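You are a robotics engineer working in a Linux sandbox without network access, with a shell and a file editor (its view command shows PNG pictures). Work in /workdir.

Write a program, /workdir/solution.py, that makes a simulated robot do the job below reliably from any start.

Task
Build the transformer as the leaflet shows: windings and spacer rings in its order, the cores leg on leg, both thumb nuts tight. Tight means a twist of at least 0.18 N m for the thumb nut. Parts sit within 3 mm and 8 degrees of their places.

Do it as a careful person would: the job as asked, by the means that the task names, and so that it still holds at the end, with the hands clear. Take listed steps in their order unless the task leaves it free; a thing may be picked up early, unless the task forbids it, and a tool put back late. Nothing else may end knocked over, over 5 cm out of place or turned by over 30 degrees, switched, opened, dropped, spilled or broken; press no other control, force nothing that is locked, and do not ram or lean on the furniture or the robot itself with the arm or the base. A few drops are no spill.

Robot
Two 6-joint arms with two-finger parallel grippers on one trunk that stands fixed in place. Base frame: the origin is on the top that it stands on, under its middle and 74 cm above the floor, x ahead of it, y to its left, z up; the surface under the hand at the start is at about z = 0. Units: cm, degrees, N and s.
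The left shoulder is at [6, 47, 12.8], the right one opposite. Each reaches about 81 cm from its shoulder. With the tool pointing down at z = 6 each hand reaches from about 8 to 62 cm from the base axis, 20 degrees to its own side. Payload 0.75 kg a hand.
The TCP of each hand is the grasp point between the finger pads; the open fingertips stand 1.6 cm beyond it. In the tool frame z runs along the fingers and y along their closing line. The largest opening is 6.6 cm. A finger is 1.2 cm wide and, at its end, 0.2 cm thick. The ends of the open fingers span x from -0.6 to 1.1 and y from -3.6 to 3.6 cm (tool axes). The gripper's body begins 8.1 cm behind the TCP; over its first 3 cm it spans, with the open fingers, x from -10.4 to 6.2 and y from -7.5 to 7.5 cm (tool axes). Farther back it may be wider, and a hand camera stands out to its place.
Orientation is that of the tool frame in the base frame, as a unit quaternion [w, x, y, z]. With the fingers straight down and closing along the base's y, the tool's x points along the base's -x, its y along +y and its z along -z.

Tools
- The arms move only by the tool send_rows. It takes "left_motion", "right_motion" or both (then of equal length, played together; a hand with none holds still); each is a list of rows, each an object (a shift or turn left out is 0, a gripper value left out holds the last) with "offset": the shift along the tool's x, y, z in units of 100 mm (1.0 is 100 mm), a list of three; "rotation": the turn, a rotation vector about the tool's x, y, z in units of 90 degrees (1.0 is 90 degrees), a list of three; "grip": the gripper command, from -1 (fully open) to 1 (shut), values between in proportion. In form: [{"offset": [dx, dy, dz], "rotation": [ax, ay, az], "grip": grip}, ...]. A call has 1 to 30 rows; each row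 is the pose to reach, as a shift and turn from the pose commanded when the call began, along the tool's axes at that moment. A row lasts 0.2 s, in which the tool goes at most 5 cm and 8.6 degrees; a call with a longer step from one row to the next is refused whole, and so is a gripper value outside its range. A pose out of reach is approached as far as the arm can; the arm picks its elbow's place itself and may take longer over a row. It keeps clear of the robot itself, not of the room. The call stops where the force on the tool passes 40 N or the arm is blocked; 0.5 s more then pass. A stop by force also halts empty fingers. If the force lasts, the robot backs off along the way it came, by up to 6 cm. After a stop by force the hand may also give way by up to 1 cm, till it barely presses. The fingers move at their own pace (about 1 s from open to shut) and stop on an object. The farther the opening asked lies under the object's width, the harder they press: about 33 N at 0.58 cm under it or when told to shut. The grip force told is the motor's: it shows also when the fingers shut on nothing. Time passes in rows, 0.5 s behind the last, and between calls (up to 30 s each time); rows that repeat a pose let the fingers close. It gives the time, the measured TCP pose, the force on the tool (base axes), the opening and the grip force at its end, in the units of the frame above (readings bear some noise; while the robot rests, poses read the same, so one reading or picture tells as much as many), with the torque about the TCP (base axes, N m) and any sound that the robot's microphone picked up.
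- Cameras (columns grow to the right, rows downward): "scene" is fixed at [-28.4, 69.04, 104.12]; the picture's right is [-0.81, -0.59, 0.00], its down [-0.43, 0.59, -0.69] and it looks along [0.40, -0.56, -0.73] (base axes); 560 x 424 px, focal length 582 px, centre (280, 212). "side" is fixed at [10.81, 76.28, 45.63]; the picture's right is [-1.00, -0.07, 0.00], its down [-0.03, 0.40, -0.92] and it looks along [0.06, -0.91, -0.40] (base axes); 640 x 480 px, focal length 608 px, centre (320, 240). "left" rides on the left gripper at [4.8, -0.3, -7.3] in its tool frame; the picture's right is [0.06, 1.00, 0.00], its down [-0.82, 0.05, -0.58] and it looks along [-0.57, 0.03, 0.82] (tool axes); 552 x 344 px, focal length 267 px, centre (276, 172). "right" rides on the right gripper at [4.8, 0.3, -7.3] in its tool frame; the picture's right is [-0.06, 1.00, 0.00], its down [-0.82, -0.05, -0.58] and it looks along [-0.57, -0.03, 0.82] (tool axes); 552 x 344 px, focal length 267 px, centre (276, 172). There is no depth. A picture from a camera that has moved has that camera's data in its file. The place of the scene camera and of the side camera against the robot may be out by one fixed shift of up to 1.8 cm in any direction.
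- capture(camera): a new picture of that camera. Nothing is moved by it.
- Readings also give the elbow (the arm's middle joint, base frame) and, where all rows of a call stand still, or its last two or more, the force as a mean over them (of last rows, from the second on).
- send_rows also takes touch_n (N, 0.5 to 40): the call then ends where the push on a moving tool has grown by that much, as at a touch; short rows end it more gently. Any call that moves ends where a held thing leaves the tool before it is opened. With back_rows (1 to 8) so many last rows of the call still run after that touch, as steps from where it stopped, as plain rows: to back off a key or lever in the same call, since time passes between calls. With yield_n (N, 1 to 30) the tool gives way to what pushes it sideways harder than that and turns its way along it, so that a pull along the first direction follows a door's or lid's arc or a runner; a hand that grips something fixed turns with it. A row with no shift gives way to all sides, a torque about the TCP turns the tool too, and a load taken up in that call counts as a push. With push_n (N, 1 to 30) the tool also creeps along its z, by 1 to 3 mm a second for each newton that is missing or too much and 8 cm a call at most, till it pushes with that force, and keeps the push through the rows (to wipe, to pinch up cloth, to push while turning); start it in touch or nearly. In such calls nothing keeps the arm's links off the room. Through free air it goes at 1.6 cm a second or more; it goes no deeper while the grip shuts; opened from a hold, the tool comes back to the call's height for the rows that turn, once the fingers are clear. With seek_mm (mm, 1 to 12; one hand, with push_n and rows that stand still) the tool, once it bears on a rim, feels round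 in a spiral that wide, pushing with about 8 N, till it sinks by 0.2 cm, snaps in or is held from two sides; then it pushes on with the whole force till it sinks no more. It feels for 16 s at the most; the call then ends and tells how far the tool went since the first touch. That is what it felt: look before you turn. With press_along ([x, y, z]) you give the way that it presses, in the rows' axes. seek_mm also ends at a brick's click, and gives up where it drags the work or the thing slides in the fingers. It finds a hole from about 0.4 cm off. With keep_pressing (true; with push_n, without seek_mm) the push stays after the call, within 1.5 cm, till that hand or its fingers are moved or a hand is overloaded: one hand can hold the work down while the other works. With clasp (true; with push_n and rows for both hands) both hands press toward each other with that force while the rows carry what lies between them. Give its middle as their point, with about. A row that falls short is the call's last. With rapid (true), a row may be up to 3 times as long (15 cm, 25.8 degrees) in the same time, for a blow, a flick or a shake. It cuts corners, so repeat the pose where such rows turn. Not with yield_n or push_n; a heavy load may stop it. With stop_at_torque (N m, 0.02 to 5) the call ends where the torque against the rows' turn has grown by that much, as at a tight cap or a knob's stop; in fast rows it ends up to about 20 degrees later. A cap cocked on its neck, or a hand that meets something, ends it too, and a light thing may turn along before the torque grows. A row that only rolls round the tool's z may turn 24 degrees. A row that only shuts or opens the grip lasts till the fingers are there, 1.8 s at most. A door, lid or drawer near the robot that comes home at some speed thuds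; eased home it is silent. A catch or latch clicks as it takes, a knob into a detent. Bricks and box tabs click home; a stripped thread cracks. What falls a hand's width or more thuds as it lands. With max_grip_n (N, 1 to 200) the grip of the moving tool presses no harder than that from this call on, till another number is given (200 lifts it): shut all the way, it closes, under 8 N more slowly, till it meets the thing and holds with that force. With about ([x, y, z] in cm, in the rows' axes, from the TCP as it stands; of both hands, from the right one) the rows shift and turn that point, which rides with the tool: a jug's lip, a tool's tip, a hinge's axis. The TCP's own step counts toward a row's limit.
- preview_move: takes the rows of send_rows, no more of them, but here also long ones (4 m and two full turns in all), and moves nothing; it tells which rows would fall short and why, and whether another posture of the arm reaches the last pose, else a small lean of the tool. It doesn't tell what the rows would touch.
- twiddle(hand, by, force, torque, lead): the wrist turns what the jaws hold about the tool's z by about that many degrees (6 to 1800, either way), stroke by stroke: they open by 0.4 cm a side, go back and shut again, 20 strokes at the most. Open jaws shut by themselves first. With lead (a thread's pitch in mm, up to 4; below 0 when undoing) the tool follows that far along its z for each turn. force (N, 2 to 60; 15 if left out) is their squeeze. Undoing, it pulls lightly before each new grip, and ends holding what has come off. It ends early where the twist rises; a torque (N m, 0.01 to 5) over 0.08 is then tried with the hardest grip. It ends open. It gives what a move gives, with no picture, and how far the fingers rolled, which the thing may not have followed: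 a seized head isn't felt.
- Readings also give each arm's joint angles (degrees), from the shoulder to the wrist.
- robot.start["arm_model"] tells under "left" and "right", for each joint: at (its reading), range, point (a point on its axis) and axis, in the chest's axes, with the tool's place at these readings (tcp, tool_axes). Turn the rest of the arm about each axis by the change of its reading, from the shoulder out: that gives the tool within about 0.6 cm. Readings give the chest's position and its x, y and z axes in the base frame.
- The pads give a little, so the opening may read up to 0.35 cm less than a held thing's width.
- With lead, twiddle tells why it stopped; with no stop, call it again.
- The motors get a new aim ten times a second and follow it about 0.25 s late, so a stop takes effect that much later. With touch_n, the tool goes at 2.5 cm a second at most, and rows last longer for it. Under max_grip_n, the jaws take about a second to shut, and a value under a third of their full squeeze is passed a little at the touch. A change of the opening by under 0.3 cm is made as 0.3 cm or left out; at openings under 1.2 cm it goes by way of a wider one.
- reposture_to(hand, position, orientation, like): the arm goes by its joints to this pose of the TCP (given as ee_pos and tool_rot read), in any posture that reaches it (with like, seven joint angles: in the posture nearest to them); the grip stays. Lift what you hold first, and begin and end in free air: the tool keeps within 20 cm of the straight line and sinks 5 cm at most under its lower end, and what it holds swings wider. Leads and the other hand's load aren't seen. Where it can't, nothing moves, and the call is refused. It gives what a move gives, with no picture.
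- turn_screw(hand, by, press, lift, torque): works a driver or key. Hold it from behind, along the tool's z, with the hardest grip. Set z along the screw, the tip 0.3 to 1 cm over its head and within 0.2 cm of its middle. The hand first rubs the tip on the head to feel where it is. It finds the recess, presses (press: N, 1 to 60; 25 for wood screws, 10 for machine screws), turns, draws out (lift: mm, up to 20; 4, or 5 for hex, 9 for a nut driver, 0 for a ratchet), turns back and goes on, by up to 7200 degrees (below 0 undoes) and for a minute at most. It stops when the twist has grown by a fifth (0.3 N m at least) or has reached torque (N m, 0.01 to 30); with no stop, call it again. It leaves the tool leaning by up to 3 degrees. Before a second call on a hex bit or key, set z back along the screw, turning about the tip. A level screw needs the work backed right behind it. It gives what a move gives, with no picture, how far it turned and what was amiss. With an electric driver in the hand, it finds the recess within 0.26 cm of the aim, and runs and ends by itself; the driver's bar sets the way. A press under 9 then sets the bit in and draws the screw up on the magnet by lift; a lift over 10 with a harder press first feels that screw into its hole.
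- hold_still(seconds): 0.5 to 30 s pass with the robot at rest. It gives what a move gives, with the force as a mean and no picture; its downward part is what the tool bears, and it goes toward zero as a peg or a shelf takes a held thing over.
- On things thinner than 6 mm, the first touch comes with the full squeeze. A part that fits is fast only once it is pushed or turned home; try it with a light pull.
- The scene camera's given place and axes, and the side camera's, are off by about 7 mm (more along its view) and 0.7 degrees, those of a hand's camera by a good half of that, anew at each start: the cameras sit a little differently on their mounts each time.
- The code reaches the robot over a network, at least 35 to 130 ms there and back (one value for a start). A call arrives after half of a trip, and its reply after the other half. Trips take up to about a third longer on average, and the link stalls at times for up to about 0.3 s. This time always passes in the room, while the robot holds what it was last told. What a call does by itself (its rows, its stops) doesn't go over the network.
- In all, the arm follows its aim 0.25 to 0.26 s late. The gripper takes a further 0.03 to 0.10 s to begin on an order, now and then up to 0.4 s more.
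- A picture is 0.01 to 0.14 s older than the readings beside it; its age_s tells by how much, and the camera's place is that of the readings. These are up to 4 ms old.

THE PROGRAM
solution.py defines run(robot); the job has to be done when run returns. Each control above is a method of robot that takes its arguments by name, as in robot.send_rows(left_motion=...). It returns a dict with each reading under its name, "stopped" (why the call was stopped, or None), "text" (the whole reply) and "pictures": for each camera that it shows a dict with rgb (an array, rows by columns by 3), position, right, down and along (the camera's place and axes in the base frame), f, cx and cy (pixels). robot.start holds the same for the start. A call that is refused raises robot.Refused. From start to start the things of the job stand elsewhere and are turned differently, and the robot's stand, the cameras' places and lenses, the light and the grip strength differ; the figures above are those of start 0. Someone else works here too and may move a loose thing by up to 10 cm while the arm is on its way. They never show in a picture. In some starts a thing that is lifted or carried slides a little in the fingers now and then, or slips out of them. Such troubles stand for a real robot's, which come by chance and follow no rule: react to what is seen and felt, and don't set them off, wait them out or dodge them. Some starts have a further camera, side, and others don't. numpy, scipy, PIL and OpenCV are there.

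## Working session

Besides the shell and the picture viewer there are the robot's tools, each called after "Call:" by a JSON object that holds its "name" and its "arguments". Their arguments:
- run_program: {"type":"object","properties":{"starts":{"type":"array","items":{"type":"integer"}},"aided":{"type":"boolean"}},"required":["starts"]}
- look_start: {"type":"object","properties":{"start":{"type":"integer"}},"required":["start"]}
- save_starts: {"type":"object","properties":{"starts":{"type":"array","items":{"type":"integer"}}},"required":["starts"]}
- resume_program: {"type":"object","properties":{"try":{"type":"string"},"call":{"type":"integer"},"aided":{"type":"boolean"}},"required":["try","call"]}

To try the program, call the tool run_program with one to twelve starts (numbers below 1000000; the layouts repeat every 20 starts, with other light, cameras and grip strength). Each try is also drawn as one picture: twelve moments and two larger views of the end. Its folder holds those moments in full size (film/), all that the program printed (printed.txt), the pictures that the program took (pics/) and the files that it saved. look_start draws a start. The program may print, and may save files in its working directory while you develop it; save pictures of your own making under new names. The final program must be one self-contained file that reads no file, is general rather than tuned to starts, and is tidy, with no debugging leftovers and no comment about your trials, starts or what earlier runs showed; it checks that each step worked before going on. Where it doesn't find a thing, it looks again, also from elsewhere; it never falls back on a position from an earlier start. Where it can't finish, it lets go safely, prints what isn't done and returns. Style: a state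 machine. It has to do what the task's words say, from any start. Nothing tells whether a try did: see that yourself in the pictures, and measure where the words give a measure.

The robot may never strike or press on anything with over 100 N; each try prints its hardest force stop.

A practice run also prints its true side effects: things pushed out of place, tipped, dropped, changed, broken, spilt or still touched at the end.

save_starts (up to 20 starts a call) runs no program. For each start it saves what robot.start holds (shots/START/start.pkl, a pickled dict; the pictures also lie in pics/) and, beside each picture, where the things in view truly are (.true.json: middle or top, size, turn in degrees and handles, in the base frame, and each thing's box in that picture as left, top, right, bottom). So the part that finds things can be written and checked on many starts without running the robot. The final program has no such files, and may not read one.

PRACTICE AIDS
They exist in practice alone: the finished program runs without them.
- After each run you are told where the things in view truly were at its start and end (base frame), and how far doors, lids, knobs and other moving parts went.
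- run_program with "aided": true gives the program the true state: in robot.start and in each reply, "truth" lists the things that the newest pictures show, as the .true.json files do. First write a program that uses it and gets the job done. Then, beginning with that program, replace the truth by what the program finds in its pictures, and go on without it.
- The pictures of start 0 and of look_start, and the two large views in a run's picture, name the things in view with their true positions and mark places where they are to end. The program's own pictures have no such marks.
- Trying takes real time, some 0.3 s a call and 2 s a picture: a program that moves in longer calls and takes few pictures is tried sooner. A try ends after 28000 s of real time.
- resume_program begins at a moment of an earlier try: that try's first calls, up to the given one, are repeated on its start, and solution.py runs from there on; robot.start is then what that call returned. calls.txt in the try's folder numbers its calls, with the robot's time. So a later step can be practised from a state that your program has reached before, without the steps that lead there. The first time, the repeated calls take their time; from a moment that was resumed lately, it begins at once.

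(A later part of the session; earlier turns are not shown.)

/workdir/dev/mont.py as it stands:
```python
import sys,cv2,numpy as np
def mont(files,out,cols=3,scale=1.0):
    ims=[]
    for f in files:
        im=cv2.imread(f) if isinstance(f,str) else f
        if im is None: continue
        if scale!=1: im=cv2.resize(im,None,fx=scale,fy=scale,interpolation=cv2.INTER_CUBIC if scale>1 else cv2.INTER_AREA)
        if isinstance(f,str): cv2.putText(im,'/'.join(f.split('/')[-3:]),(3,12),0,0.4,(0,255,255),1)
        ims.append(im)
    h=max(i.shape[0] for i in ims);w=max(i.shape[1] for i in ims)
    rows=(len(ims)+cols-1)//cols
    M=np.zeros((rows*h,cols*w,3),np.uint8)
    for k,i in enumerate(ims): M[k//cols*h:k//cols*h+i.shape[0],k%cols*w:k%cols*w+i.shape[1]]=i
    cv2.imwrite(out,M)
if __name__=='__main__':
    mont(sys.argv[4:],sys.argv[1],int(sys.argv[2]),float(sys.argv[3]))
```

```bash
cd /workdir && sed -n 1,330p src/i_job.py
```

```text
# ---------------------------------------------------------------- the job

GRIP_FORCE, HARDEST = 24, 200
SURVEY = ((30, 52), (28, 44), (26, 36), (24, 28), (22, 20), (21, 12), (20, 4))
LANES = ((15, -24), (22, -16), (8, -30))
ALL_ROUND = ((-130, 8, 0, 0), (-65, -4, 0, 0), (0, 16, 0, 0), (65, -4, 0, 0), (130, 8, 0, 0))
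SWEEP = ((0, 4, 0, 0), (0, 8, -4, -9), (0, 0, 4, 9))
CLOSE_UP = ((0, 8, 0, 0), (-40, -4, 8, 0), (40, -4, -8, 0))
LEEWAY = 4.0
TIGHT, AMPLE, ROLL_FRICTION = 0.18, 0.28, 0.04
FREE_RUN = 4.6 * 360 * DEG


class Job:
    """The state machine. Each state does one step, checks it and returns the state that comes next.

    A state that finds its step undone raises Trouble; recover then takes over.
    """

    def __init__(self, robot):
        self.arms = [Arm(robot, 'left'), Arm(robot, 'right')]
        self.calibration = Calibration(self.arms)
        self.views, self.things, self.built, self.decoys, self.slack = [], [], [], [], []
        self.bench = self.base = self.seen_base = self.thing = self.plan = self.held = None
        self.base_lost = self.released = self.snug = False
        self.overviews = self.troubles = self.tries = 0
        self.leeway, self.rolled, self.twists = LEEWAY, 0.0, []

    # ------------------------------------------------------------ what all states share

    @property
    def arm(self):
        return self.plan.grip.arm

    @property
    def shape(self):
        return LEAFLET_ORDER[len(self.built)]

    @property
    def foot(self):
        return self.held[:3, 3]

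    @property
    def holding(self):
        return self.held is not None and self.arm.width > self.plan.grip.width - 0.6

    @property
    def seat(self):
        """Where the next part belongs, in the base's frame: around the part that guides it."""
        seat = seats()[len(self.built)]
        if 0 < len(self.built) < LEAFLET_ORDER.index(BAR):
            guide = self.built[min(1, len(self.built) - 1)][1]
            seat = pose(self.built[0][1][:3, :3], (*guide[:2, 3], seat[2, 3]))
        return seat

    def scene(self, without):
        """All known shapes with their poses, but for one thing."""
        return ([(BASE, self.base)] + [(shape, self.base @ at) for shape, at in self.built]
                + [(thing.shape, thing.place) for thing in self.things if thing is not without])

    def map_without(self, thing):
        self.bench.raise_map(self.base, self.scene(thing), [arm.chain.shoulder for arm in self.arms])

    def travel(self, arm, goal):
        """Takes a hand to goal by a clear way, after the other one has made room. A part is carried low and slowly."""
        for other in self.arms:
            if other is not arm and apart(other.tool, parking(other)) > 3:
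                other.move(*way(self.bench, other, parking(other), hand_points(6.6), HIGH)[::2], parking(other), step=4)
        points = hand_points(round(arm.width))
        if self.held is None:
            path = way(self.bench, arm, goal, points, HIGH)
            arm.move(path[0], *path[:-1:2], path[-1], path[-1], goal, step=4)
        else:
            path = way(self.bench, arm, goal, np.vstack([points, apply(self.held, body_points(self.thing.shape))]), LOW)
            arm.move(path[0], *path, path[-1], goal, step=2.4)

    def rise(self, z=12.5):
        """Lifts the hand straight out of whatever it stands in."""
        arm = self.arm
        if arm.tool[2, 3] < z - 0.5:
            heights = sorted({min(arm.tool[2, 3] + 2, z), z})
            arm.move(*[leaned(arm, at_height(arm.tool, height)) for height in heights], step=1.2)

    def look(self):
        return self.arm.look().hide_fingers()

    def measure_held(self, view):
        """Finds how the part sits in the fingers; it may have slid, or swung about their closing line."""
        mount, shape = self.arm.mount, self.thing.shape
        fit = view.fit(shape, inv(mount) @ self.held, info(0.2, 0.05, 0.15, 0.8, 2, 2))
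        if fit.support < 0.8:
            swings = (-8, 8, -16, 16, -25, 25, 0)
            starts = [inv(mount) @ pose(p=TIPS) @ pose(rot_y(a * DEG)) @ pose(p=-TIPS) @ self.held for a in swings]
            fits = [view.fit(shape, T, info(0.3, 0.1, 0.3, 2, 5, 3)) for T in view.slide(shape, starts, 16)[:5]]
            fit = max([fit] + fits, key=lambda f: f.support - 0.04 * (f is not fit) - 0.25 * lean(inv(fit.pose) @ f.pose))
        say(' held %.2f %.0f' % (fit.support, fit.amount), untwist(inv(self.held) @ mount @ fit.pose) / [1, 1, 1, DEG, DEG, DEG])  #DEV
        note('held', view, [(shape, fit.pose)])  #DEV
        if fit.support < 0.55:
            raise Trouble('the %s does not sit in the fingers' % shape.name)
        self.held = mount @ fit.pose
        swing = lean(self.plan.grip.hold @ self.held)
        if swing > (5 if shape is NUT else 14) * DEG and self.plan.direct:
            raise Trouble('the %s hangs askew in the fingers' % shape.name)

    def sight_base(self, view, guesses, reach, more=()):
        body = Assembly([(BASE, np.eye(4)), *self.built, *more])
        others = [] if self.held is None else [(self.thing.shape, inv(view.arm.mount) @ self.held)]
        sighting = sight_assembly(view, body, guesses, reach, others)
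        say(' base %.2f %.0f' % (sighting.fit.support, sighting.fit.amount), untwist(inv(self.base) @ seen_at(sighting)) / [1, 1, 1, DEG, DEG, DEG])  #DEV
        note('base', view, [(body, sighting.fit.pose, others)])  #DEV
        return sighting

    def measure_base(self, view, reach, more=()):
        """Finds the base's pose as this arm sees it."""
        sighting = self.sight_base(view, [shifted(self.base, UP * z) for z in (0, -0.3, 0.3)], reach, more)
        if sighting.score < 0.64:
            self.base_lost = True
            raise Trouble('the base is not where it was')
        self.seen_base = seen_at(sighting)
        self.base = levelled(self.seen_base)

    # ------------------------------------------------------------ looking round

    def overview(self):
        """Each hand in turn takes pictures along a lane high over the bench."""
        for arm in self.arms:
            arm.move(at_height(arm.tool, max(arm.tool[2, 3], 20)), parking(arm), step=4)
        found = []
        for arm, y in zip(self.arms, LANES[self.overviews % len(LANES)]):
            if arm.width < 6.3:
                arm.grip(6.6)
            views = []
            for x, target in SURVEY:
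                arm.move(facing(np.array([x, y, 36.0]), (target, y, 0)), step=4)
                views.append(arm.look())
            arm.move(parking(arm), step=4)
            if arm.bench_colour is None:
                arm.finger_mount = find_mount(views)
                arm.bench_colour = bench_colour([view.hide_fingers() for view in views])
            found += [view.hide_fingers() for view in views]
        self.overviews += 1
        return found

    def survey(self):
        self.views += self.overview()
        found = find_base(self.views)
        if not found:
            raise Trouble('the base is not to be seen')
        self.calibration = Calibration(self.arms)
        self.calibration.new_mark(levelled(seen_at(found[0])))
        for sighting in found:
            self.book_base(sighting)
        return self.calibrate

    def book_base(self, sighting):
        self.calibration.add(sighting, 0)
        self.calibration.solve(3, 1e4)
        self.base = self.calibration.marks[0]

    def calibrate(self):
        """Each hand looks at the base from all round, which gives away the arm's errors."""
        for arm in sorted(self.arms, key=lambda a: flat(a.chain.shoulder - self.base[:3, 3])):
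            self.bench = Bench(self.views)
            self.map_without(None)
            for goal in outlooks(self.bench, arm, self.base[:3, 3] + UP, ALL_ROUND, 28):
                self.travel(arm, goal)
                found = find_base([arm.look().hide_fingers()])
                say('look', arm.side, goal[:3, 3], [round(s.score, 2) for s in found])  #DEV
                for sighting in found[:1]:
                    self.book_base(sighting)
        self.calibration.solve(4)
        return self.stock

    def stock(self):
        self.bench = Bench(self.views)
        for group in take_stock(self.views, LEAFLET_ORDER, [self.base], self.bench):
            thing = standing(group[0])
            mark = self.calibration.new_mark(thing.place)
            for sighting in group:
                if sighting.score > 0.75:
                    self.calibration.add(sighting, mark)
            self.things.append(thing)
        self.calibration.solve(4)
        self.base = self.calibration.marks[0]
        for thing, place in zip(self.things, self.calibration.marks[1:]):
            thing.place = pose(thing.place[:3, :3], place[:3, 3])
        self.bench = Bench(self.views)
        self.bench.account_for(self.base, self.things)
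        say('errors', [a.errors / np.r_[[DEG] * 10, 1, DEG, DEG] for a in self.arms], 'base', self.base[:2, 3], yaw_of(self.base) / DEG)  #DEV
        say([(t.shape.name, t.place[:3, 3].round(1).tolist()) for t in self.things])  #DEV
        return self.choose

    # ------------------------------------------------------------ picking

    def plan_for(self, thing):
        self.map_without(thing)
        return best_plan(self.bench, self.arms, thing, self.base @ self.seat)

    def pair_nuts(self, nuts):
        """Of two nuts, the one for the first stud, such that both come to their studs most easily."""
        costs = np.zeros((2, 2))
        for (i, nut), (j, seat) in itertools.product(enumerate(nuts), enumerate(seats()[-2:])):
            self.map_without(nut)
            costs[i, j] = min(6, onward_cost(self.bench, self.arms, nut, self.base @ seat))
        return nuts[:1] if costs[0, 0] + costs[1, 1] <= costs[1, 0] + costs[0, 1] else nuts[1:]

    def choose(self):
        """Decides which thing comes next, which hand takes it and how."""
        if len(self.built) == len(LEAFLET_ORDER):
            return self.finish
        if self.base_lost:
            return self.seek_base
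        if not self.built and self.leeway > 1 and not reach_studs(self.arms, self.base, 30):
            return self.slide_base
        for thing in self.things:
            thing.take_as(self.shape)
        things = [thing for thing in self.things if thing.shape is self.shape]
        if not things:
            self.thing = None
            return self.search_all
        least = min(quarters(thing.shape, thing.place) for thing in things)
        things = [thing for thing in things if quarters(thing.shape, thing.place) == least]
        if self.shape is NUT and len(things) == 2 and not self.troubles:
            things = self.pair_nuts(things)
        plan, self.thing = min([(self.plan_for(thing), thing) for thing in things], key=lambda option: option[0].cost)
        if plan is NO_PLAN:
            raise Trouble('no hand can get at the %s' % self.shape.name)
        self.plan, self.released, self.tries = plan, False, 0
        say('PLAN', self.shape.name, self.arm.side, 'cost %.1f pitch %.0f tilt %.0f' % (plan.cost, pitch_of(plan.grip.hold) / DEG, tilt_of(self.thing.place) / DEG), plan.direct, plan.grip.opening, self.thing.middle, plan.landing[:3, 3], '%.0f' % (tilt_of(plan.landing) / DEG))  #DEV
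        return self.approach

    def slide_base(self):
        """Draws the base a little nearer, so that an upright hand can work on both its studs."""
        self.map_without(None)
        plan, leeway, self.leeway = slide_plan(self.bench, self.arms, self.base, self.leeway), self.leeway, 0
        if plan is NO_PLAN:
            return self.choose
        self.plan, arm, before, hold = plan, plan.grip.arm, self.base, plan.grip.turn @ plan.grip.hold
        self.travel(arm, leaned(arm, shifted(self.base @ hold, UP * HIGH)))
        self.measure_base(self.look(), 25)
        goal = self.seen_base @ hold
        arm.move(shifted(goal, UP * 6), shifted(goal, UP * 0.5), step=1.0, grip=grip_for(plan.grip.opening))
        arm.settle(goal, TIPS, side=0.1, height=0.08, tilt=1.0, yaw=1.0, tries=6)
        arm.grip(0, GRIP_FORCE)
        start = arm.tool
        if abs(arm.width - plan.grip.width) < 0.4:
            arm.move(shifted(start, (plan.landing[:3, 3] - before[:3, 3]) * (1, 1, 0)), step=0.4, learn=False)
        self.base = levelled(arm.tool @ inv(start) @ self.base)
        say(' slid', arm.width, self.base[:3, 3] - before[:3, 3])  #DEV
        arm.grip(plan.grip.opening)
        self.rise()
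        self.measure_base(self.look(), 25)
        self.leeway = leeway - apart(self.base, before) - 0.5
        self.bench.account_for(self.base, [])
        return self.choose

    def grasp_pose(self):
        return self.thing.place @ self.plan.grip.turn @ self.plan.grip.hold

    def approach(self):
        """Goes to the part and takes a close look at where and how it lies."""
        thing, shape = self.thing, self.thing.shape
        self.map_without(None)
        self.travel(self.arm, backed(self.grasp_pose(), LOOK_BACK))
        if self.arm.width < 6.3:
            self.arm.grip(6.6)
        view = self.look()
        sighting = sight_part(view, shape, thing.place, 8 if shape is BAR else 25, 1.5, view.among(around(thing.middle, shape, self.scene(thing))))
        seen = seen_at(sighting)
        say(' close %.2f %.2f' % (sighting.score, sighting.fit.support), untwist(inv(thing.place) @ seen) / [1, 1, 1, DEG, DEG, DEG])  #DEV
        note('close', view, [(sighting.shape, sighting.fit.pose)])  #DEV
        if thing.inspected and (sighting.fit.support < 0.55 or sighting.score < 0.25):
            raise Trouble('the %s is not where it was' % shape.name)
        if not thing.inspected and (sighting.fit.support < 0.78 or sighting.score < 0.35):
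            return self.inspect
        turn = 0.0 if shape.is_round and lean(thing.place) < 0.1 else rotvec(seen[:3, :3] @ thing.place[:3, :3].T)[2]
        shift = along_sight(view, apply(seen, shape.middle), thing.middle[2]) - thing.middle
        thing.place = shifted(turned(thing.place, rot_z(turn), shape.middle), shift)
        return self.pick

    def pick(self):
        """Closes the fingers on the part and lifts it a little. For a thin part their tips first feel for the bench."""
        arm, thing, grip, goal = self.arm, self.thing, self.plan.grip, self.grasp_pose()
        arm.move(backed(goal, 4), backed(goal, 0.4), step=1.0, grip=grip_for(grip.opening))
        arm.settle(goal, TIPS, side=0.08, height=0.08, tilt=1.0, yaw=0.8, tries=6)
        if thing.middle[2] < 0.3:
            arm.dip(TIPS, -0.15)
        arm.grip(0, GRIP_FORCE)
        say(' pick', arm.miss(goal, TIPS)[:3], 'width', arm.width, 'force', arm.reply[arm.side + '_finger_force'], arm.push)  #DEV
        if not -0.5 < arm.width - grip.width < 0.15:
            raise Trouble('the fingers missed the %s' % thing.shape.name)
        self.held = inv(arm.tool) @ thing.place @ grip.turn
        self.held[1, 3] -= apply(self.held, thing.shape.middle)[1]
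        self.map_without(thing)
        arm.move(leaned(arm, shifted(arm.tool, UP * LOW)), step=1.0)
        self.measure_held(self.look())
        return self.carry if self.plan.direct else self.put_down

    def put_down(self):
        """Sets the part down where the plan says, to be taken anew."""
        arm, shape, plan = self.arm, self.thing.shape, self.plan
        goal = plan.landing @ inv(self.held)
        if reach_cost(self.bench, arm, shifted(goal, UP * 0.4), plan.grip.opening) == math.inf:
            goal = plan.landing @ plan.grip.hold
        goal = shifted(goal, UP * max(shape.lowest(plan.landing) + 0.08 - shape.lowest(goal @ self.held), 0.1 - tip_height(goal)))
        self.travel(arm, leaned(arm, shifted(goal, UP * 2)))
        arm.move(shifted(goal, UP * 0.3), step=0.5)
        arm.dip(TIPS, apply(goal, TIPS)[2])
        place = arm.tool @ self.held
        say(' put', place[:3, 3], '%.0f %.2f' % (tilt_of(place) / DEG, shape.lowest(place)), arm.push)  #DEV
        self.update(Thing(shape, shifted(place, -UP * shape.lowest(place))))
        self.held = None
        arm.grip(plan.grip.opening)
        arm.move(leaned(arm, backed(arm.tool, LOOK_BACK)), step=1.5)
        return self.choose if tilt_of(place) < 6 * DEG else self.inspect

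    def update(self, thing):
        """Books what is now known of the part that is being worked on."""
        self.things = [other for other in self.things if other is not self.thing] + [thing]
        self.thing = thing

    # ------------------------------------------------------------ placing

    def tool_over(self, z):
        """The tool pose that holds the part upright over its seat, with its foot at height z."""
        seat = self.seen_base @ at_height(self.seat, z)
        turn = yaw_of(inv(seat) @ self.plan.landing)
        turn = turn if self.shape.is_round else turn - wrap(turn, math.pi)
```

```bash
cd /workdir && sed -n 331,660p src/i_job.py
```

```text
        return seat @ pose(rot_z(turn)) @ inv(pose(DOWN, self.foot) if self.shape is NUT else self.held)

    def measure_both(self):
        """The held part against the mouth of its way in, from one picture."""
        view = self.look()
        self.measure_held(view)
        self.measure_base(view, 8)
        off = inv(self.seen_base @ at_height(self.seat, HOLDS[self.shape].entry)) @ self.arm.tool @ self.held
        say(' both', off[:3, 3], '%.1f' % (lean(off) / DEG))  #DEV
        return off

    def carry(self):
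        arm, self.seen_base = self.arm, self.base
        hover = HOLDS[self.shape].entry + 1.8
        self.travel(arm, leaned(arm, self.tool_over(hover)))
        view = self.look()
        self.measure_held(view)
        self.measure_base(view, 18)
        arm.move(leaned(arm, self.tool_over(hover)), step=1.2)
        return self.aim

    def aim(self):
        """Hovers over the way in and lines the part up, so that a swing of the shoulder will take it in."""
        arm, entry = self.arm, HOLDS[self.shape].entry
        q, level = arm.joints_for(self.tool_over(entry)), apply(self.tool_over(entry), self.foot)[2]
        if not arm.play([arm.swung(q, self.foot, level + rise) for rise in (1.5, 1.5, 1.1, 0.8, 0.6)]):
            raise Trouble('the %s met something over the base' % self.shape.name)
        self.measure_both()
        angle = 2.4 * self.tries
        goal = shifted(self.tool_over(entry), 0.035 * math.sqrt(self.tries) * np.array([math.cos(angle), math.sin(angle), 0]))
        ok = arm.settle(goal, self.foot, side=0.035, height=0.1, tilt=1.0, yaw=0.4 if self.shape is BAR else 1.0, tries=10, swing=True)
        say(' settled', ok, arm.miss(goal, self.foot, arm.swung(arm.q, self.foot, level)) / [1, 1, 1, DEG, DEG, DEG], 'hover %.2f' % -arm.miss(goal, self.foot)[2])  #DEV
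        return self.enter

    def enter(self):
        """Dips the part a little into its way, and looks whether it went in or met a rim."""
        arm = self.arm
        arm.dip(self.foot, apply(self.tool_over(HOLDS[self.shape].entry), self.foot)[2] - (0.22 if self.shape is NUT else 0.32))
        say(' dipped', arm.push)  #DEV
        off = self.measure_both()
        if self.shape is NUT and off[2, 3] < -0.06 and flat(off[:3, 3]) < 0.13:
            return self.start_nut
        if self.shape is not NUT and off[2, 3] < -0.17 and lean(off) < 5 * DEG:
            return self.lower
        return self.draw_back

    def draw_back(self):
        self.tries += 1
        if self.tries > 6:
            raise Trouble('the %s does not go in' % self.shape.name)
        self.arm.play([self.arm.swung(self.arm.q, self.foot, HOLDS[self.shape].entry + rise) for rise in (0.4, 0.9, 1.5)], learn=False)
        return self.aim

    def lower(self):
        """Lowers the part till just over its seat, and lets go."""
        arm = self.arm
        goal = self.tool_over(self.seat[2, 3] + 0.1 + max(0.0, HOLDS[self.shape].lowest - tip_height(inv(self.held))))
        if arm.miss(goal, self.foot)[2] < -0.6:
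            arm.move(shifted(goal, UP * 0.15), step=0.4, learn=False)
        if -0.7 < arm.miss(goal, self.foot)[2] < -0.15:
            arm.dip(self.foot, apply(goal, self.foot)[2])
        say(' lowered', arm.miss(goal, self.foot) / [1, 1, 1, DEG, DEG, DEG], arm.push)  #DEV
        self.held, self.released = None, True
        arm.grip(min(6.6, self.plan.grip.width + 2.2))
        return self.check

    def check(self):
        """Looks whether the part sits in its place, and where exactly it and its guide have come to rest."""
        arm, shape = self.arm, self.shape
        self.rise()
        self.map_without(self.thing)
        over = self.base @ pose(rot_z(yaw_of(inv(self.base) @ self.plan.landing)), self.seat[:3, 3])
        self.travel(arm, leaned(arm, at_height(over @ hand_pose((1, 0, 0)), max(12.6, self.seat[2, 3] + 6))))
        view = self.look()
        self.measure_base(view, 20, [(shape, self.seat)])
        base, built = inv(view.camera) @ self.seen_base, self.built + [(shape, self.seat)]
        for k in [len(built) - 1] + [1] * (2 < len(built) <= LEAFLET_ORDER.index(UPPER_CORE)):
            part, at = built[k]
            others = [(BASE, base)] + [(other, base @ T) for j, (other, T) in enumerate(built) if j != k]
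            fit = view.fit(part, base @ at, info(0.1, 0.1, 0.1, 1, 1, 2), others, reaches=(4, 2.5, 2))
            off = inv(base @ at) @ fit.pose
            colour = view.mean('plain' if part in (SPACER, BAR) else part.colour, grown(view.covered(part, fit.pose, others), -1))
            say(' check', part.name, '%.2f %.0f col %.2f' % (fit.support, fit.amount, colour), untwist(off) / [1, 1, 1, DEG, DEG, DEG])  #DEV
            if part is shape and (fit.support < 0.62 or colour < 0.4 or abs(off[2, 3]) > 0.27 or lean(off) > 4 * DEG):
                raise Trouble('the %s is not in its place' % shape.name)
            fit = view.fit(part, base @ at, info(0.1, 0.1, 0.01, 0.1, 0.1, 2), others, reaches=(3.5, 2.5, 2))
            built[k] = (part, levelled(inv(base) @ fit.pose, at[2, 3]))
        return self.tick_off(built)

    def tick_off(self, built):
        if self.shape is NUT and max(self.twists) < TIGHT:
            self.slack.append(max(self.twists))
        self.things.remove(self.thing)
        self.built, self.troubles, self.released, self.thing, self.twists = built, 0, False, None, []
        return self.choose

    # ------------------------------------------------------------ the thumb nuts

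    def free_roll(self, sense):
        """How far the wrist can roll, clockwise for a sense of 1, before its range ends or the hand nears something."""
        arm, points, by = self.arm, hand_points(4)[hand_points(4)[:, 2] < -2], 0.0
        allowed = min(1.0, self.bench.risk(apply(arm.tool, points)))
        while (sense * -arm.chain.sign * arm.q[5] + by + 5 * DEG < 165 * DEG
               and self.bench.risk(apply(arm.tool @ pose(rot_z(sense * (by + 5 * DEG))), points)) <= allowed):
            by += 5 * DEG
        return sense * by

    def start_nut(self):
        """Gives the nut its first turn in the grip that brought it, and looks whether it stayed on the stud."""
        self.arm.roll(min(self.free_roll(1), 150 * DEG), 8, stop_at_torque=0.15)
        off = self.measure_both()
        if off[2, 3] > -0.02 or flat(off[:3, 3]) > 0.18:
            return self.draw_back
        self.thing.place = pose(self.seen_base[:3, :3], apply(self.arm.tool, self.foot))
        self.held, self.released, self.snug, self.tries, self.rolled = None, True, False, 0, 0.0
        return self.regrip

    def reach_nut(self):
        """Brings an upright hand over a nut that sits on its stud but is not yet tight."""
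        self.map_without(None)
        width = HOLDS[NUT].width
        options = [Grip(0, arm, np.eye(4), grasp(NUT, 0), width, width + 1.4) for arm in self.arms]
        plan = direct_plan(self.bench, NUT, options, self.base @ self.seat)
        if plan is NO_PLAN:
            raise Trouble('no hand can get at the thumb nut')
        self.plan, self.released, self.snug, self.tries, self.rolled = plan, True, False, 0, FREE_RUN
        self.travel(self.arm, leaned(self.arm, at_height(plan.landing, STUD_TOP + 2) @ plan.grip.hold))
        return self.regrip

    def regrip(self):
        """Lets go, rolls back, looks at the nut and sets the wrist's axis on it."""
        arm, nut = self.arm, self.thing
        arm.grip(HOLDS[NUT].width + 1.4)
        arm.roll(max(self.free_roll(-1), -70 * DEG) if self.snug else self.free_roll(-1), 22)
        view = self.look()
        fit = view.fit(NUT, view.slide(NUT, [inv(view.camera) @ nut.place], 18)[0], info(0.2, 0.2, 0.2, 1, 1, 2))
        seen = view.camera @ fit.pose
        say(' nut %.2f' % fit.support, seen[:3, 3] - (self.base @ self.seat)[:3, 3], apply(inv(nut.place), seen[:3, 3]), apply(inv(seen) @ arm.tool, (0, 0, TIP_Z))[2].round(2), '%.1f' % (lean(inv(nut.place) @ arm.tool) / DEG))  #DEV
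        note('nut', view, [(NUT, fit.pose)])  #DEV
        if fit.support < 0.7 or np.linalg.norm(seen[:3, 3] - nut.place[:3, 3]) > 0.9:
            raise Trouble('the thumb nut is not on its stud')
        nut.place, self.tries = pose(nut.place[:3, :3], seen[:3, 3]), self.tries + 1
        if self.tries > 45 or self.rolled > 4 * FREE_RUN:
            raise Trouble('the thumb nut does not run down its stud')
        goal = nut.place @ pose(rot_z(yaw_of(inv(nut.place) @ arm.tool))) @ grasp(NUT, 0)
        if arm.tool[2, 3] > goal[2, 3] + 0.8:
            arm.move(shifted(goal, UP * 1.2), shifted(goal, UP * 0.2), step=0.5)
        arm.settle(goal, (0, 0, TIP_Z), side=0.06, height=0.12, tilt=1.0, yaw=5, tries=6)
        return self.tighten if self.snug else self.turn

    def turn(self):
        """One stroke, slow near the end of the thread, and stopped where the nut comes home."""
        arm = self.arm
        arm.grip(0, GRIP_FORCE)
        if abs(arm.width - HOLDS[NUT].width) > 0.3:
            raise Trouble('the fingers missed the thumb nut')
        before, by = arm.q[5], self.free_roll(1)
        self.snug = not arm.roll(by, 20 if self.rolled + by < FREE_RUN else 7, stop_at_torque=0.13) or arm.twist > 0.12
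        self.rolled += abs(arm.q[5] - before)
        say(' turned %.0f' % (abs(arm.q[5] - before) / DEG), self.snug, '%.2f' % arm.twist, arm.width)  #DEV
        return self.regrip

    def tighten(self):
        """Creeps on with the hardest grip till the twist is ample or the fingers begin to slip."""
        arm, twists = self.arm, []
        arm.grip(0, HARDEST)
        while len(twists) < 3 or (min(twists[-2:]) < AMPLE and sum(t > TIGHT for t in twists) < 8
                                  and len(twists) < (24 if max(twists[-3:]) > 0.1 else 8)):
            arm.roll((1.5 if twists and twists[-1] > 0.1 else 3) * DEG, 2)
            twists.append(arm.twist)
        reached = float(np.mean(sorted(twists)[-2:])) - ROLL_FRICTION
        say(' tight %.2f' % reached, np.array(twists), arm.reply[arm.side + '_finger_force'], arm.width)  #DEV
        self.snug = reached > 0.11
        self.twists += [reached] * self.snug
        if not self.snug or reached < TIGHT + 0.04 and len(self.twists) < 4:
            return self.regrip
        arm.grip(HOLDS[NUT].width + 2.2)
        return self.check

    # ------------------------------------------------------------ when a step fails

    def recover(self):
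        """Gets the hand clear. A part still in the fingers is put down on the bench."""
        if not self.things and not self.built:
            return self.survey
        if self.holding:
            self.map_without(self.thing)
            grip = self.plan.grip._replace(cost=0, hold=inv(self.held))
            back = Plan(1e6, grip, self.thing.place @ grip.turn, False)
            self.plan = cheapest([back, relay_plan(self.bench, self.arms, self.thing, [grip], self.base @ self.seat)])
            return self.put_down
        if self.held is not None:
            self.thing.place, self.held = levelled(self.arm.tool @ self.held), None
        elif self.released:
            self.thing.place = self.base @ self.seat
        if self.plan is not None:
            self.arm.grip(max(self.arm.width, self.plan.grip.opening))
            self.rise()
        if self.base_lost:
            return self.seek_base
        if self.thing is None:
            return self.choose
        return self.inspect if self.released else self.search

    def sweep(self, target, manners, height):
        """Pictures of a place, from the arm that is nearer."""
        self.map_without(None)
        arm = min(self.arms, key=lambda a: flat(a.chain.shoulder - target))
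        for goal in outlooks(self.bench, arm, target, manners, height):
            self.travel(arm, goal)
            if arm.width < 6.3:
                arm.grip(6.6)
            yield arm.look().hide_fingers()

    def seek_base(self):
        for views in (self.sweep(self.base[:3, 3], SWEEP, 28), None):
            for view in views or self.overview():
                guesses = [guess for _, guess in base_guesses(view)[:2]]
                guesses += [self.base @ pose(rot_z(turn * DEG)) for turn in range(-75, 91, 15)]
                sighting = self.sight_base(view, guesses, 100, [(self.shape, self.seat)] * self.released)
                if sighting.score > 0.76 and sighting.fit.amount > 120:
                    seen = view.camera @ alike(BASE, sighting.fit, inv(view.camera) @ self.base).pose
                    self.base, self.base_lost = levelled(seen), False
                    self.bench.account_for(self.base, [])
                    if self.released:
                        self.thing.place = self.base @ self.seat
                    return self.inspect if self.released else self.choose
        raise Trouble('the base is not to be found')

    def take_up(self, views, near):
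        """Books the next part where these pictures show it; tells whether they do."""
        scene, best = self.scene(self.thing), Location(0.25, None, None)
        self.map_without(self.thing)
        spots = sorted(heaps(views, self.shape, self.bench, scene), key=lambda heap: -heap[0] / (20 + flat(heap[1] - near)))
        for _, spot in [heap for heap in spots if all(flat(heap[1] - decoy) > 2.5 for decoy in self.decoys)][:6]:
            found = locate(views, self.shape, spot, scene)
            if found.score > best.score:
                found = found._replace(score=found.score * self.bench.credit(self.shape, found.place))
                best = max(best, found, key=lambda location: location.score)
            say(' heap %.2f' % _, spot, '%.2f' % found.score)  #DEV
            if best.score > 0.6:
                break
        note_all('search', views, self.shape, best.place, scene)  #DEV
        if best.place is not None:
            self.update(Thing(self.shape, best.place))
        return best.place is not None

    def search(self):
        """Looks for the part around where it was last."""
        near = self.thing.middle * (1, 1, 0)
        return self.inspect if self.take_up(list(self.sweep(near, SWEEP, 28)), near) else self.search_all

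    def search_all(self):
        if not self.take_up(self.overview(), self.base[:3, 3] if self.thing is None else self.thing.middle):
            self.troubles, self.decoys = self.troubles + 2, []
            raise Trouble('the %s is not to be found' % self.shape.name)
        return self.inspect

    def inspect(self):
        """Looks at the part from three sides to see how it lies; it may even be in its seat."""
        shape, middle, self.released = self.shape, self.thing.middle, False
        views = list(self.sweep(middle, CLOSE_UP, 19))
        if flat(middle - self.base[:3, 3]) < 11:
            sightings = [s for view in views for s in [self.sight_base(view, [self.base], 15)] if s.score > 0.66]
            self.base = self.base @ twist(np.mean([untwist(inv(self.base) @ levelled(seen_at(s))) for s in sightings] or [np.zeros(6)], 0))
        found = locate(views, shape, middle, self.scene(self.thing))
        note_all('inspect', views, shape, found.place, self.scene(self.thing))  #DEV
        if found.score < 0.36:
            self.decoys.append(middle)
            raise Trouble('the %s is not where it was' % shape.name)
        on_rest = self.bench.rest[cells(middle)] and not self.bench.over_base[cells(middle)]
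        self.update(Thing(shape, found.place, found.sighting.view if on_rest else None))
        self.thing.inspected, self.decoys = True, []
        off = inv(self.base @ self.seat) @ self.thing.place
        say(' lies %.2f' % found.score, self.thing.middle, 'tilt %.0f low %.2f' % (tilt_of(found.place) / DEG, shape.lowest(found.place)), self.thing.on_rest)  #DEV
        if flat(off[:3, 3]) < 0.35 and same_way(shape, off, np.eye(4), 6 * DEG):
            if shape is NUT and not self.twists and off[2, 3] < 1:
                return self.reach_nut
            if abs(off[2, 3]) < 0.28:
                return self.tick_off(self.built + [(shape, self.seat)])
        return self.choose

    # ------------------------------------------------------------ the end

    def finish(self):
        """Lets go of whatever is held, takes the hands clear and tells what is not done."""
        if self.plan is not None:
            self.held = None
            self.arm.grip(max(self.arm.width, self.plan.grip.opening))
            self.rise()
        for arm in self.arms:
            arm.move(leaned(arm, at_height(arm.tool, max(arm.tool[2, 3], 16))), parking(arm))
        return None

    def report(self):
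        missing = [shape.name for shape in LEAFLET_ORDER[len(self.built):]]
        if missing:
            print('Not in place:', ', '.join(missing))
        for twist_reached in self.slack:
            print('Not tight: a thumb nut took only %.2f N m' % twist_reached)
        if not missing and not self.slack:
            print('The transformer is built.')


PATIENCE = 12


def run(robot):
    job = Job(robot)  #FINAL
    state = job.survey  #FINAL
    job, state = resumed(robot, None, None)  #DEV
    while state:
        snapshot(job, state)  #DEV
        try:
            state = state()
        except (Trouble, robot.Refused) as trouble:
            say('TROUBLE', trouble)  #DEV
            job.troubles += 1
            if state == job.finish:
                break
            if job.troubles > PATIENCE + 2 or job.troubles > PATIENCE and not job.holding:
                print('Giving up:', trouble)
                state = job.finish
            else:
                state = job.recover
    job.report()
```

```bash
cd /workdir && cat dev/lg dev/lib.py dev/show.py dev/all.py; ls runs | tail -12; grep -n "thumb nut" runs/027_start76/log.txt | head -20
```

```text
#!/bin/bash
# dev/lg RUN [pattern]
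grep -v -E '^   s |joints allow a turn' runs/$1/log.txt | grep -E "${2:-.}" | cut -c1-${W:-200}
import glob,pickle,sys,json,os,time
sys.path.insert(0,'/workdir/dev')
for f in sorted(glob.glob('/workdir/src/*.py')): exec(compile(open(f).read(),f,'exec'))
from mont import mont
def say(*a): print(*a)
def truth(s):
    T={}
    for f in glob.glob(f'/workdir/shots/{s}/pics/*.true.json'):
        d=json.load(open(f));d=d if isinstance(d,list) else d.get('things',[])
        for t in d:
            T[(t['name'],tuple(t['centre']))]=t
    return list(T.values())
def survey(s):
    L=pickle.load(open(glob.glob(f'/workdir/runs/01[67]_start{s}/log.pkl')[0],'rb'))
    class Rb: start=L[0]
    arms={k:Arm(Rb,k) for k in('left','right')};V=[]
    for k,A in arms.items():
        W=[];M=[]
        for e in L[1:]:
            if e['side']==k: A.read(e['reply']);W.append(View(e['p'],A));M.append(inv(A.reading)@camera_pose(e['p']))
        A.mount=M[0]@twist(np.mean([untwist(inv(M[0])@m) for m in M],0));A.mount=find_mount(W)
        V+=[v.hide_fingers() for v in W]
    return list(arms.values()),V
def calibrated(s):
    f=f'/workdir/dev/cal{s}.pkl';arms,V=survey(s)
    for a in arms: a.bench_colour=bench_colour([v for v in V if v.arm is a])
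    if os.path.exists(f):
        E,B=pickle.load(open(f,'rb'))
        for a,e in zip(arms,E):a.errors=e
        return arms,V,B
    F=find_base(V);C=Calibration(arms);m=C.new_mark(levelled(seen_at(F[0])))
    for x in F: C.add(x.view,BASE,alike(BASE,x.fit,inv(x.view.camera)@C.marks[m]),m)
    C.solve(3,1e4);C.solve(4)
    pickle.dump(([a.errors for a in arms],C.marks[m]),open(f,'wb'));return arms,V,C.marks[m]
NAMES={'coil former':FORMER,'copper winding':COPPER,'taped winding':TAPED,'red winding':RED,'spacer ring':SPACER,'thumb nut':NUT,'clamp bar':BAR}
def true_parts(s):
    out=[]
    for t in truth(s):
        sh=(UPPER_CORE if t['tilt']>90 else LOWER_CORE) if t['name']=='ferrite core' else NAMES.get(t['name'])
        if sh: out.append((sh,pose(rot_z(t['yaw']*DEG),[*t['centre'][:2],1.4 if sh in(RED,SPACER) else 0])))
    return out

def noted(f):
    v,items,T=load(f);v.image=cv2.GaussianBlur(v.rgb.astype(np.float32),(0,0),.6);return v,items,T
def state(d,name,k=-1):
    fs=sorted(glob.glob(f'/workdir/runs/{d}*/s/*{name}*'),key=lambda f:int(re.findall(r'\d+',os.path.basename(f))[0]));return load(fs[k])[0]
import re
def pic_view(f,arm,width=6.6):
    p=json.load(open(f[:-4]+'.json'));p['rgb']=cv2.imread(f)[:,:,::-1].copy()
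    S=pickle.load(open('/workdir/shots/1/start.pkl','rb'))
    class Rb: start=S
    M=inv(Arm(Rb,arm.side).reading)@camera_pose(S['pictures'][arm.side])
    arm.note(camera_pose(p)@inv(M));arm.width=width;return View(p,arm).hide_fingers()
# usage: show.py RUNDIR scale cols n1 n2 ...   (notes drawn)
exec(open('/workdir/dev/lib.py').read())
d=glob.glob('/workdir/runs/'+sys.argv[1]+'*')[0];ims=[]
for k in sys.argv[4:]:
    for f in sorted(glob.glob(f'{d}/n/{int(k):03d}_*' if k.isdigit() else f'{d}/n/*{k}*')):
        v,items,_=noted(f);sc=float(sys.argv[2]);im=draw(v,items,sc,False)[:int(260*sc),int(90*sc):int(462*sc)].copy()
        cv2.putText(im,os.path.basename(f)[:-4],(3,14),0,.5,(0,255,255),1);ims.append(im)
mont(ims,'/tmp/a.png',int(sys.argv[3]))
# usage: all.py RUNDIR scale cols n1 n2 ...   (multi-view notes)
exec(open('/workdir/dev/lib.py').read())
d=glob.glob('/workdir/runs/'+sys.argv[1]+'*')[0];ims=[];sc=float(sys.argv[2]);R=int(os.environ.get('R',0))
for k in sys.argv[4:]:
    for f in sorted(glob.glob(f'{d}/n/{int(k):03d}_*')):
        if f.endswith('.all'): V,sh,place,scene,_=load(f)
        else: v,it,_=noted(f);V=[v];sh=it[0][0];place=v.camera@it[0][1]
        for v in V[:int(os.environ.get('N',6))]:
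            v.image=cv2.GaussianBlur(v.rgb.astype(np.float32),(0,0),.6)
            im=draw(v,[] if place is None else [(sh,inv(v.camera)@place)],sc,False)
            if R and place is not None: im=cv2.getRectSubPix(im,(int(2*R*sc),int(2*R*sc)),tuple(v.project(apply(inv(v.camera)@place,(0,0,.5)))*sc))
            cv2.putText(im,os.path.basename(f)[:-4],(3,14),0,.5,(0,255,255),1);ims.append(im)
mont(ims,'/tmp/a.png',int(sys.argv[3]))
026_start53
026_start54
026_start56
026_start58
027_start60
027_start64
027_start65
027_start71
027_start73
027_start74
027_start76
027_start78
15:[('lower core', [15.6, -6.2, 0.0]), ('upper core', [23.0, 9.3, 0.0]), ('spacer ring', [34.8, -27.8, 1.4]), ('spacer ring', [32.3, -21.0, 1.4]), ('clamp bar', [19.5, -19.6, 0.0]), ('coil former', [23.7, 2.2, 0.0]), ('thumb nut', [10.0, -22.3, 0.0]), ('copper winding', [33.5, 6.2, 0.0]), ('thumb nut', [9.6, -5.3, 0.0]), ('taped winding', [14.0, 16.5, 0.0]), ('red winding', [39.0, -18.6, 1.4])]
327:PLAN thumb nut right cost 0.0 pitch 0 tilt 0 True 4.7 [ 10.03 -22.25   0.65] [27.07 -6.95  7.98] 0
454:TROUBLE the thumb nut does not go in
461:PLAN thumb nut right cost 0.0 pitch 0 tilt 0 True 4.7 [21.06 -0.09  0.65] [26.87 -6.81  7.98] 0
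596:TROUBLE the thumb nut does not go in
604:PLAN thumb nut right cost 1.0 pitch 0 tilt 0 True 4.7 [21.04 -0.01  0.65] [26.69 -6.52  7.98] 0
674: check thumb nut 0.93 61 col 0.94 [-0.   -0.02  0.01  0.24 -0.11  0.  ]
676:PLAN thumb nut right cost 2.0 pitch 0 tilt 0 True 4.7 [ 9.56 -5.31  0.65] [36.12 -5.46  7.98] 0
693:PLAN thumb nut right cost 2.0 pitch 0 tilt 0 True 4.7 [ 9.52 -5.23  0.65] [36.12 -5.46  7.98] 0
708:PLAN thumb nut right cost 2.0 pitch 0 tilt 0 True 4.7 [ 9.59 -5.22  0.65] [36.12 -5.46  7.98] 0
723:PLAN thumb nut right cost 2.0 pitch 0 tilt 0 True 4.7 [ 9.56 -5.21  0.65] [36.12 -5.46  7.98] 0
815: check thumb nut 0.94 61 col 0.95 [ 0.01 -0.   -0.02 -0.11 -0.14 -0.  ]
```

```bash
cd /workdir && for s in 60 64 76; do echo == $s; awk '/PLAN thumb nut/{f=1} f' runs/027_start$s/log.txt | grep -E "both|settled|dipped|PLAN|TROUBLE|held" | cut -c1-130 | head -60; done
```

```text
== 60
PLAN thumb nut right cost 0.0 pitch 0 tilt 0 True 4.7 [ 21.92 -27.21   0.65] [31.56 -2.42  7.98] 0
 held 0.99 43 [-0.   -0.01  0.08  0.01 -0.23  0.  ]
 held 0.97 43 [ 0.01  0.   -0.01 -0.11  0.04  0.  ]
 held 0.97 43 [-0.01 -0.    0.01  0.06 -0.06 -0.  ]
 both [-0.01  0.06  0.56] 1.5
 settled True [ 0.03  0.03 -0.02 -0.3   0.2  -0.12] hover 0.70
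 dipped 11.9
 held 0.99 41 [-0.27  0.01  0.03  0.18  0.29  0.01]
 both [-0.16  0.11  0.01] 1.2
 held 0.92 43 [-0.02  0.    0.02  0.07  0.4  -0.  ]
 both [ 0.13 -0.07  0.91] 0.8
 settled True [ 0.02 -0.01  0.03  0.4   0.08 -0.34] hover 0.98
 dipped 5.0
 held 0.97 42 [-0.01 -0.    0.   -0.02  0.4   0.  ]
 both [0.11 0.01 0.19] 0.6
 held 0.95 43 [ 0.03  0.   -0.03  0.   -0.29  0.  ]
 both [0.06 0.   0.41] 0.6
 settled True [ 0.   -0.01 -0.03 -0.16  0.3   0.11] hover 0.47
 dipped 6.4
 held 0.98 43 [-0.01 -0.    0.01  0.04  0.03 -0.  ]
 both [ 0.02 -0.05  0.19] 0.1
 held 0.99 42 [ 0.01 -0.   -0.01 -0.1  -0.1   0.  ]
 both [ 0.16 -0.12  0.64] 0.4
 settled True [ 0.    0.03  0.03  0.58  0.18 -0.25] hover 0.62
 dipped 8.9
 held 0.89 49 [ 0.24 -0.04 -0.69  0.17  7.89  0.06]
TROUBLE the thumb nut hangs askew in the fingers
PLAN thumb nut left cost 0.0 pitch 0 tilt 0 True 4.7 [20.98 -0.03  0.65] [31.63 -2.58  7.98] 0
 held 0.99 44 [-0.04  0.    0.07 -0.07 -0.68 -0.  ]
 held 0.94 44 [-0.03 -0.01  0.06 -0.04 -0.12  0.  ]
 held 0.97 43 [-0.01 -0.02  0.04 -0.39 -0.26  0.  ]
 both [-0.06  0.01  0.37] 1.5
 settled True [ 0.    0.03  0.02 -0.3  -0.13 -0.07] hover 0.52
 dipped 4.8
 held 0.97 43 [-0.   -0.   -0.01 -0.31  0.91 -0.  ]
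 both [-0.11 -0.04  0.13] 0.6
 held 0.99 43 [-0.02 -0.01  0.01 -0.21  0.6  -0.  ]
 both [ 0.01 -0.01  0.52] 0.7
 settled True [-0.02 -0.01 -0.03 -0.31 -0.13 -0.1 ] hover 0.52
 dipped 3.1
 held 0.95 42 [ -0.01   0.03  -0.01   0.23 -17.23  -0.08]
TROUBLE the thumb nut hangs askew in the fingers
PLAN thumb nut right cost 0.0 pitch 0 tilt 0 True 4.7 [ 19.43 -14.51   0.65] [31.55 -3.11  7.98] 0
 held 0.98 43 [-0.07 -0.    0.07 -0.02 -0.48  0.  ]
 held 0.99 42 [ 0.01  0.   -0.03 -0.1   0.02 -0.  ]
 held 0.96 43 [-0.   -0.    0.   -0.03 -0.12  0.  ]
 both [-0.03  0.05  0.66] 1.4
 settled True [ 0.02 -0.03 -0.06 -0.29  0.45 -0.03] hover 0.64
 dipped 5.1
 held 0.85 50 [ 0.15 -0.04 -0.68  0.29  9.56  0.05]
TROUBLE the thumb nut hangs askew in the fingers
PLAN thumb nut right cost 0.0 pitch 0 tilt 0 True 4.7 [21.06 -6.22  0.65] [31.56 -3.19  7.98] 0
 held 0.99 43 [-0.01  0.    0.1  -0.03 -0.67  0.  ]
 held 0.97 43 [ 0.02  0.   -0.03 -0.03  0.    0.  ]
 held 0.95 43 [-0.01 -0.    0.02 -0.03 -0.04  0.  ]
 both [-0.08  0.04  0.66] 2.3
 settled True [-0.01 -0.02 -0.01 -0.55  0.25 -0.04] hover 0.90
 dipped 3.2
 held 0.97 44 [-0.1  -0.01 -0.   -0.07  1.07 -0.  ]
 both [-0.16  0.1  -0.04] 1.5
== 64
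PLAN thumb nut right cost 0.0 pitch 0 tilt 0 True 4.7 [ 24.71 -25.31   0.65] [11.17  2.11  7.98] 0
 held 0.99 43 [-0.07  0.    0.11  0.14 -0.44 -0.  ]
 held 0.97 44 [ 0.01 -0.    0.    0.15 -0.59 -0.  ]
 held 0.95 44 [-0.02 -0.    0.03 -0.    0.22  0.  ]
 both [-0.01 -0.03  0.45] 1.6
 settled True [ 0.02  0.03  0.01 -0.08 -0.1   0.26] hover 0.47
 dipped 5.5
 held 0.94 44 [-0.06 -0.   -0.03 -0.28 -0.34  0.  ]
 both [-0.09 -0.1  -0.13] 1.7
 held 0.90 45 [ 0.02 -0.   -0.02 -0.13 -0.27  0.  ]
 both [0.04 0.2  0.79] 2.2
 settled True [ 0.04 -0.05 -0.02  0.69  0.19  0.01] hover 0.76
 dipped 4.7
 held 0.95 44 [-0.12 -0.    0.1   0.02 -2.1  -0.01]
 both [-0.17 -0.22 -0.07] 4.0
 held 0.99 47 [ 0.04  0.   -0.02  0.01 -2.77  0.  ]
TROUBLE the thumb nut hangs askew in the fingers
PLAN thumb nut left cost 0.0 pitch 0 tilt 0 True 4.7 [15.07 -6.03  0.65] [11.2   2.11  7.98] 0
 held 0.99 44 [-0.05  0.02  0.13  0.06 -0.7   0.  ]
 held 0.88 44 [ 0.02 -0.01 -0.03 -0.17 -0.21 -0.  ]
 held 0.95 44 [-0.02 -0.    0.03  0.04  0.24 -0.  ]
 both [-0.11  0.09  0.63] 1.2
 settled True [ 0.01  0.02 -0.05  0.49  0.27 -0.03] hover 0.64
 dipped 0.8
 held 0.96 44 [-0.02  0.    0.   -0.    1.33 -0.  ]
 both [ 0.   -0.02 -0.13] 0.7
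 held 0.98 44 [-0.02 -0.    0.02 -0.    0.27  0.  ]
 both [ 0.04 -0.01 -0.13] 0.8
PLAN thumb nut left cost 0.0 pitch 0 tilt 0 True 4.7 [20.82 -5.99  0.65] [20.14  5.68  7.98] 0
TROUBLE the fingers missed the thumb nut
PLAN thumb nut right cost 0.0 pitch 0 tilt 0 True 4.7 [ 17.33 -11.06   0.65] [20.14  5.68  7.98] 0
 held 0.99 43 [-0.02  0.    0.06 -0.11 -0.25 -0.  ]
 held 0.99 43 [ 0.02  0.01  0.01 -0.01 -0.18 -0.  ]
 held 0.96 43 [ 0.01 -0.   -0.02  0.   -0.23 -0.  ]
 both [ 0.02 -0.05  0.34] 1.8
 settled True [-0.   -0.01  0.02 -0.26 -0.36 -0.11] hover 0.50
 dipped 14.1
 held 0.99 43 [-0.19 -0.    0.03  0.06  0.89  0.  ]
 both [-0.09 -0.1  -0.02] 0.8
 held 0.98 42 [-0.01 -0.    0.01 -0.02  0.26 -0.  ]
 both [0.23 0.2  1.  ] 1.4
 settled True [ 0.03  0.01 -0.04  0.39  0.1  -0.02] hover 1.02
 dipped 7.6
 held 0.93 43 [ 0.01 -0.    0.08 -0.09 -0.24  0.  ]
 both [-0.06 -0.11 -0.  ] 0.3
 held 0.94 42 [ 0.01 -0.   -0.01  0.   -0.57  0.  ]
 both [-0.09  0.15  0.57] 1.5
 settled True [0.01 0.03 0.03 0.75 0.97 0.31] hover 0.51
 dipped 4.7
 held 0.97 42 [-0.01 -0.   -0.05  0.25 -0.48 -0.  ]
 both [-0.02 -0.1   0.01] 0.7
 held 0.97 43 [-0.02  0.01  0.03  0.22  0.34  0.  ]
 both [-0.19 -0.05  0.34] 1.4
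 settled True [-0.02 -0.02  0.05 -0.33  0.6  -0.02] hover 0.60
 dipped 7.2
 held 0.94 43 [ 0.06  0.    0.07  0.08  0.28 -0.  ]
 both [-0.11 -0.11 -0.01] 1.2
 held 0.97 42 [ 0.01 -0.   -0.02 -0.   -0.17  0.  ]
 both [0.06 0.06 0.48] 1.8
 settled True [-0.02  0.    0.05  0.02  0.05  0.05] hover 0.64
== 76
PLAN thumb nut right cost 0.0 pitch 0 tilt 0 True 4.7 [ 10.03 -22.25   0.65] [27.07 -6.95  7.98] 0
 held 0.95 46 [-0.05  0.    0.16  0.45 -0.55  0.  ]
 held 0.96 47 [ 0.01 -0.   -0.03 -0.   -0.04 -0.  ]
 held 0.93 47 [-0.01 -0.    0.01  0.03  0.18  0.  ]
 both [-0.1   0.02  0.73] 1.8
 settled True [ 0.01  0.02  0.03 -0.18  0.11 -0.01] hover 0.70
 dipped 4.1
 held 0.93 46 [-0.03  0.   -0.03  0.06  0.43 -0.  ]
 both [-0.   -0.08 -0.04] 0.9
 held 0.93 48 [-0.02  0.    0.03  0.14  0.09 -0.  ]
 both [0.03 0.07 0.64] 0.9
 settled True [-0.02 -0.01  0.04  0.34  0.14  0.11] hover 0.64
 dipped 6.1
 held 0.92 46 [-0.13 -0.01 -0.01 -0.1  -0.48 -0.  ]
 both [-0.03 -0.12 -0.05] 0.9
 held 0.95 46 [ 0.03 -0.   -0.03  0.04 -0.29 -0.  ]
 both [0.02 0.15 0.82] 1.9
 settled True [-0.01  0.02  0.04  0.8   0.21  0.15] hover 0.81
 dipped 4.6
 held 0.94 46 [-0.07 -0.    0.04 -0.3  -0.18 -0.  ]
 both [-0.05 -0.13 -0.08] 0.9
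 held 0.95 46 [ 0.02  0.   -0.03  0.11 -0.04 -0.  ]
 both [0.27 0.13 0.62] 2.4
 settled True [-0.    0.03  0.05  0.25  0.11  0.34] hover 0.58
 dipped 1.7
 held 0.97 45 [-0.1  -0.    0.03 -0.12  0.42 -0.  ]
 both [-0.16 -0.18 -0.29] 1.4
 held 0.92 45 [ 0.02  0.   -0.03  0.02 -0.48 -0.  ]
 both [0.26 0.12 0.81] 1.4
 settled False [ 0.04  0.01 -0.3   1.3  -1.61  0.  ] hover 0.79
 dipped 7.7
 held 0.92 44 [ 0.08 -0.    0.02 -0.23 -1.29 -0.  ]
 both [-0.08 -0.19 -0.08] 1.3
 held 0.97 42 [ 0.01 -0.   -0.01 -0.01 -0.37 -0.  ]
 both [-0.14  0.06  0.51] 3.8
 settled True [ 0.02  0.03  0.02  0.06  0.52 -0.02] hover 0.47
 dipped 3.7
 held 0.93 44 [-0.07  0.   -0.    0.21  1.26  0.  ]
 both [-0.09 -0.14 -0.2 ] 1.4
 held 0.94 45 [-0.01  0.01  0.01  0.26  0.36 -0.  ]
 both [ 0.17 -0.05  0.55] 2.0
 settled True [-0.01  0.05 -0.01 -0.21 -0.34  0.16] hover 0.54
 dipped 4.4
 held 0.89 45 [ 0.    0.   -0.    0.19  0.    0.  ]
 both [0.01 0.06 0.03] 1.8
TROUBLE the thumb nut does not go in
PLAN thumb nut right cost 0.0 pitch 0 tilt 0 True 4.7 [21.06 -0.09  0.65] [26.87 -6.81  7.98] 0
 held 0.99 47 [-0.02  0.01  0.21  0.27 -0.1   0.  ]
 held 0.95 47 [-0.   -0.01  0.01  0.01 -0.05  0.  ]
 held 0.95 47 [ 0.    0.   -0.01  0.05  0.12  0.  ]
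 both [-0.03 -0.02  0.51] 0.9
 settled True [ 0.   -0.01  0.02 -0.17  0.03 -0.14] hover 0.52
 dipped 5.3
 held 0.90 43 [-0.13 -0.    0.01  0.22 -1.87  0.  ]
 both [-0.09 -0.14 -0.07] 2.0
 held 0.82 43 [ 0.08  0.   -0.09  0.09 -0.98  0.01]
 both [0.06 0.06 0.7 ] 4.0
 settled True [ 0.02  0.02 -0.01  0.08  0.14  0.24] hover 0.69
 dipped 3.8
 held 0.89 45 [-0.03  0.    0.03 -0.02  1.12 -0.  ]
```

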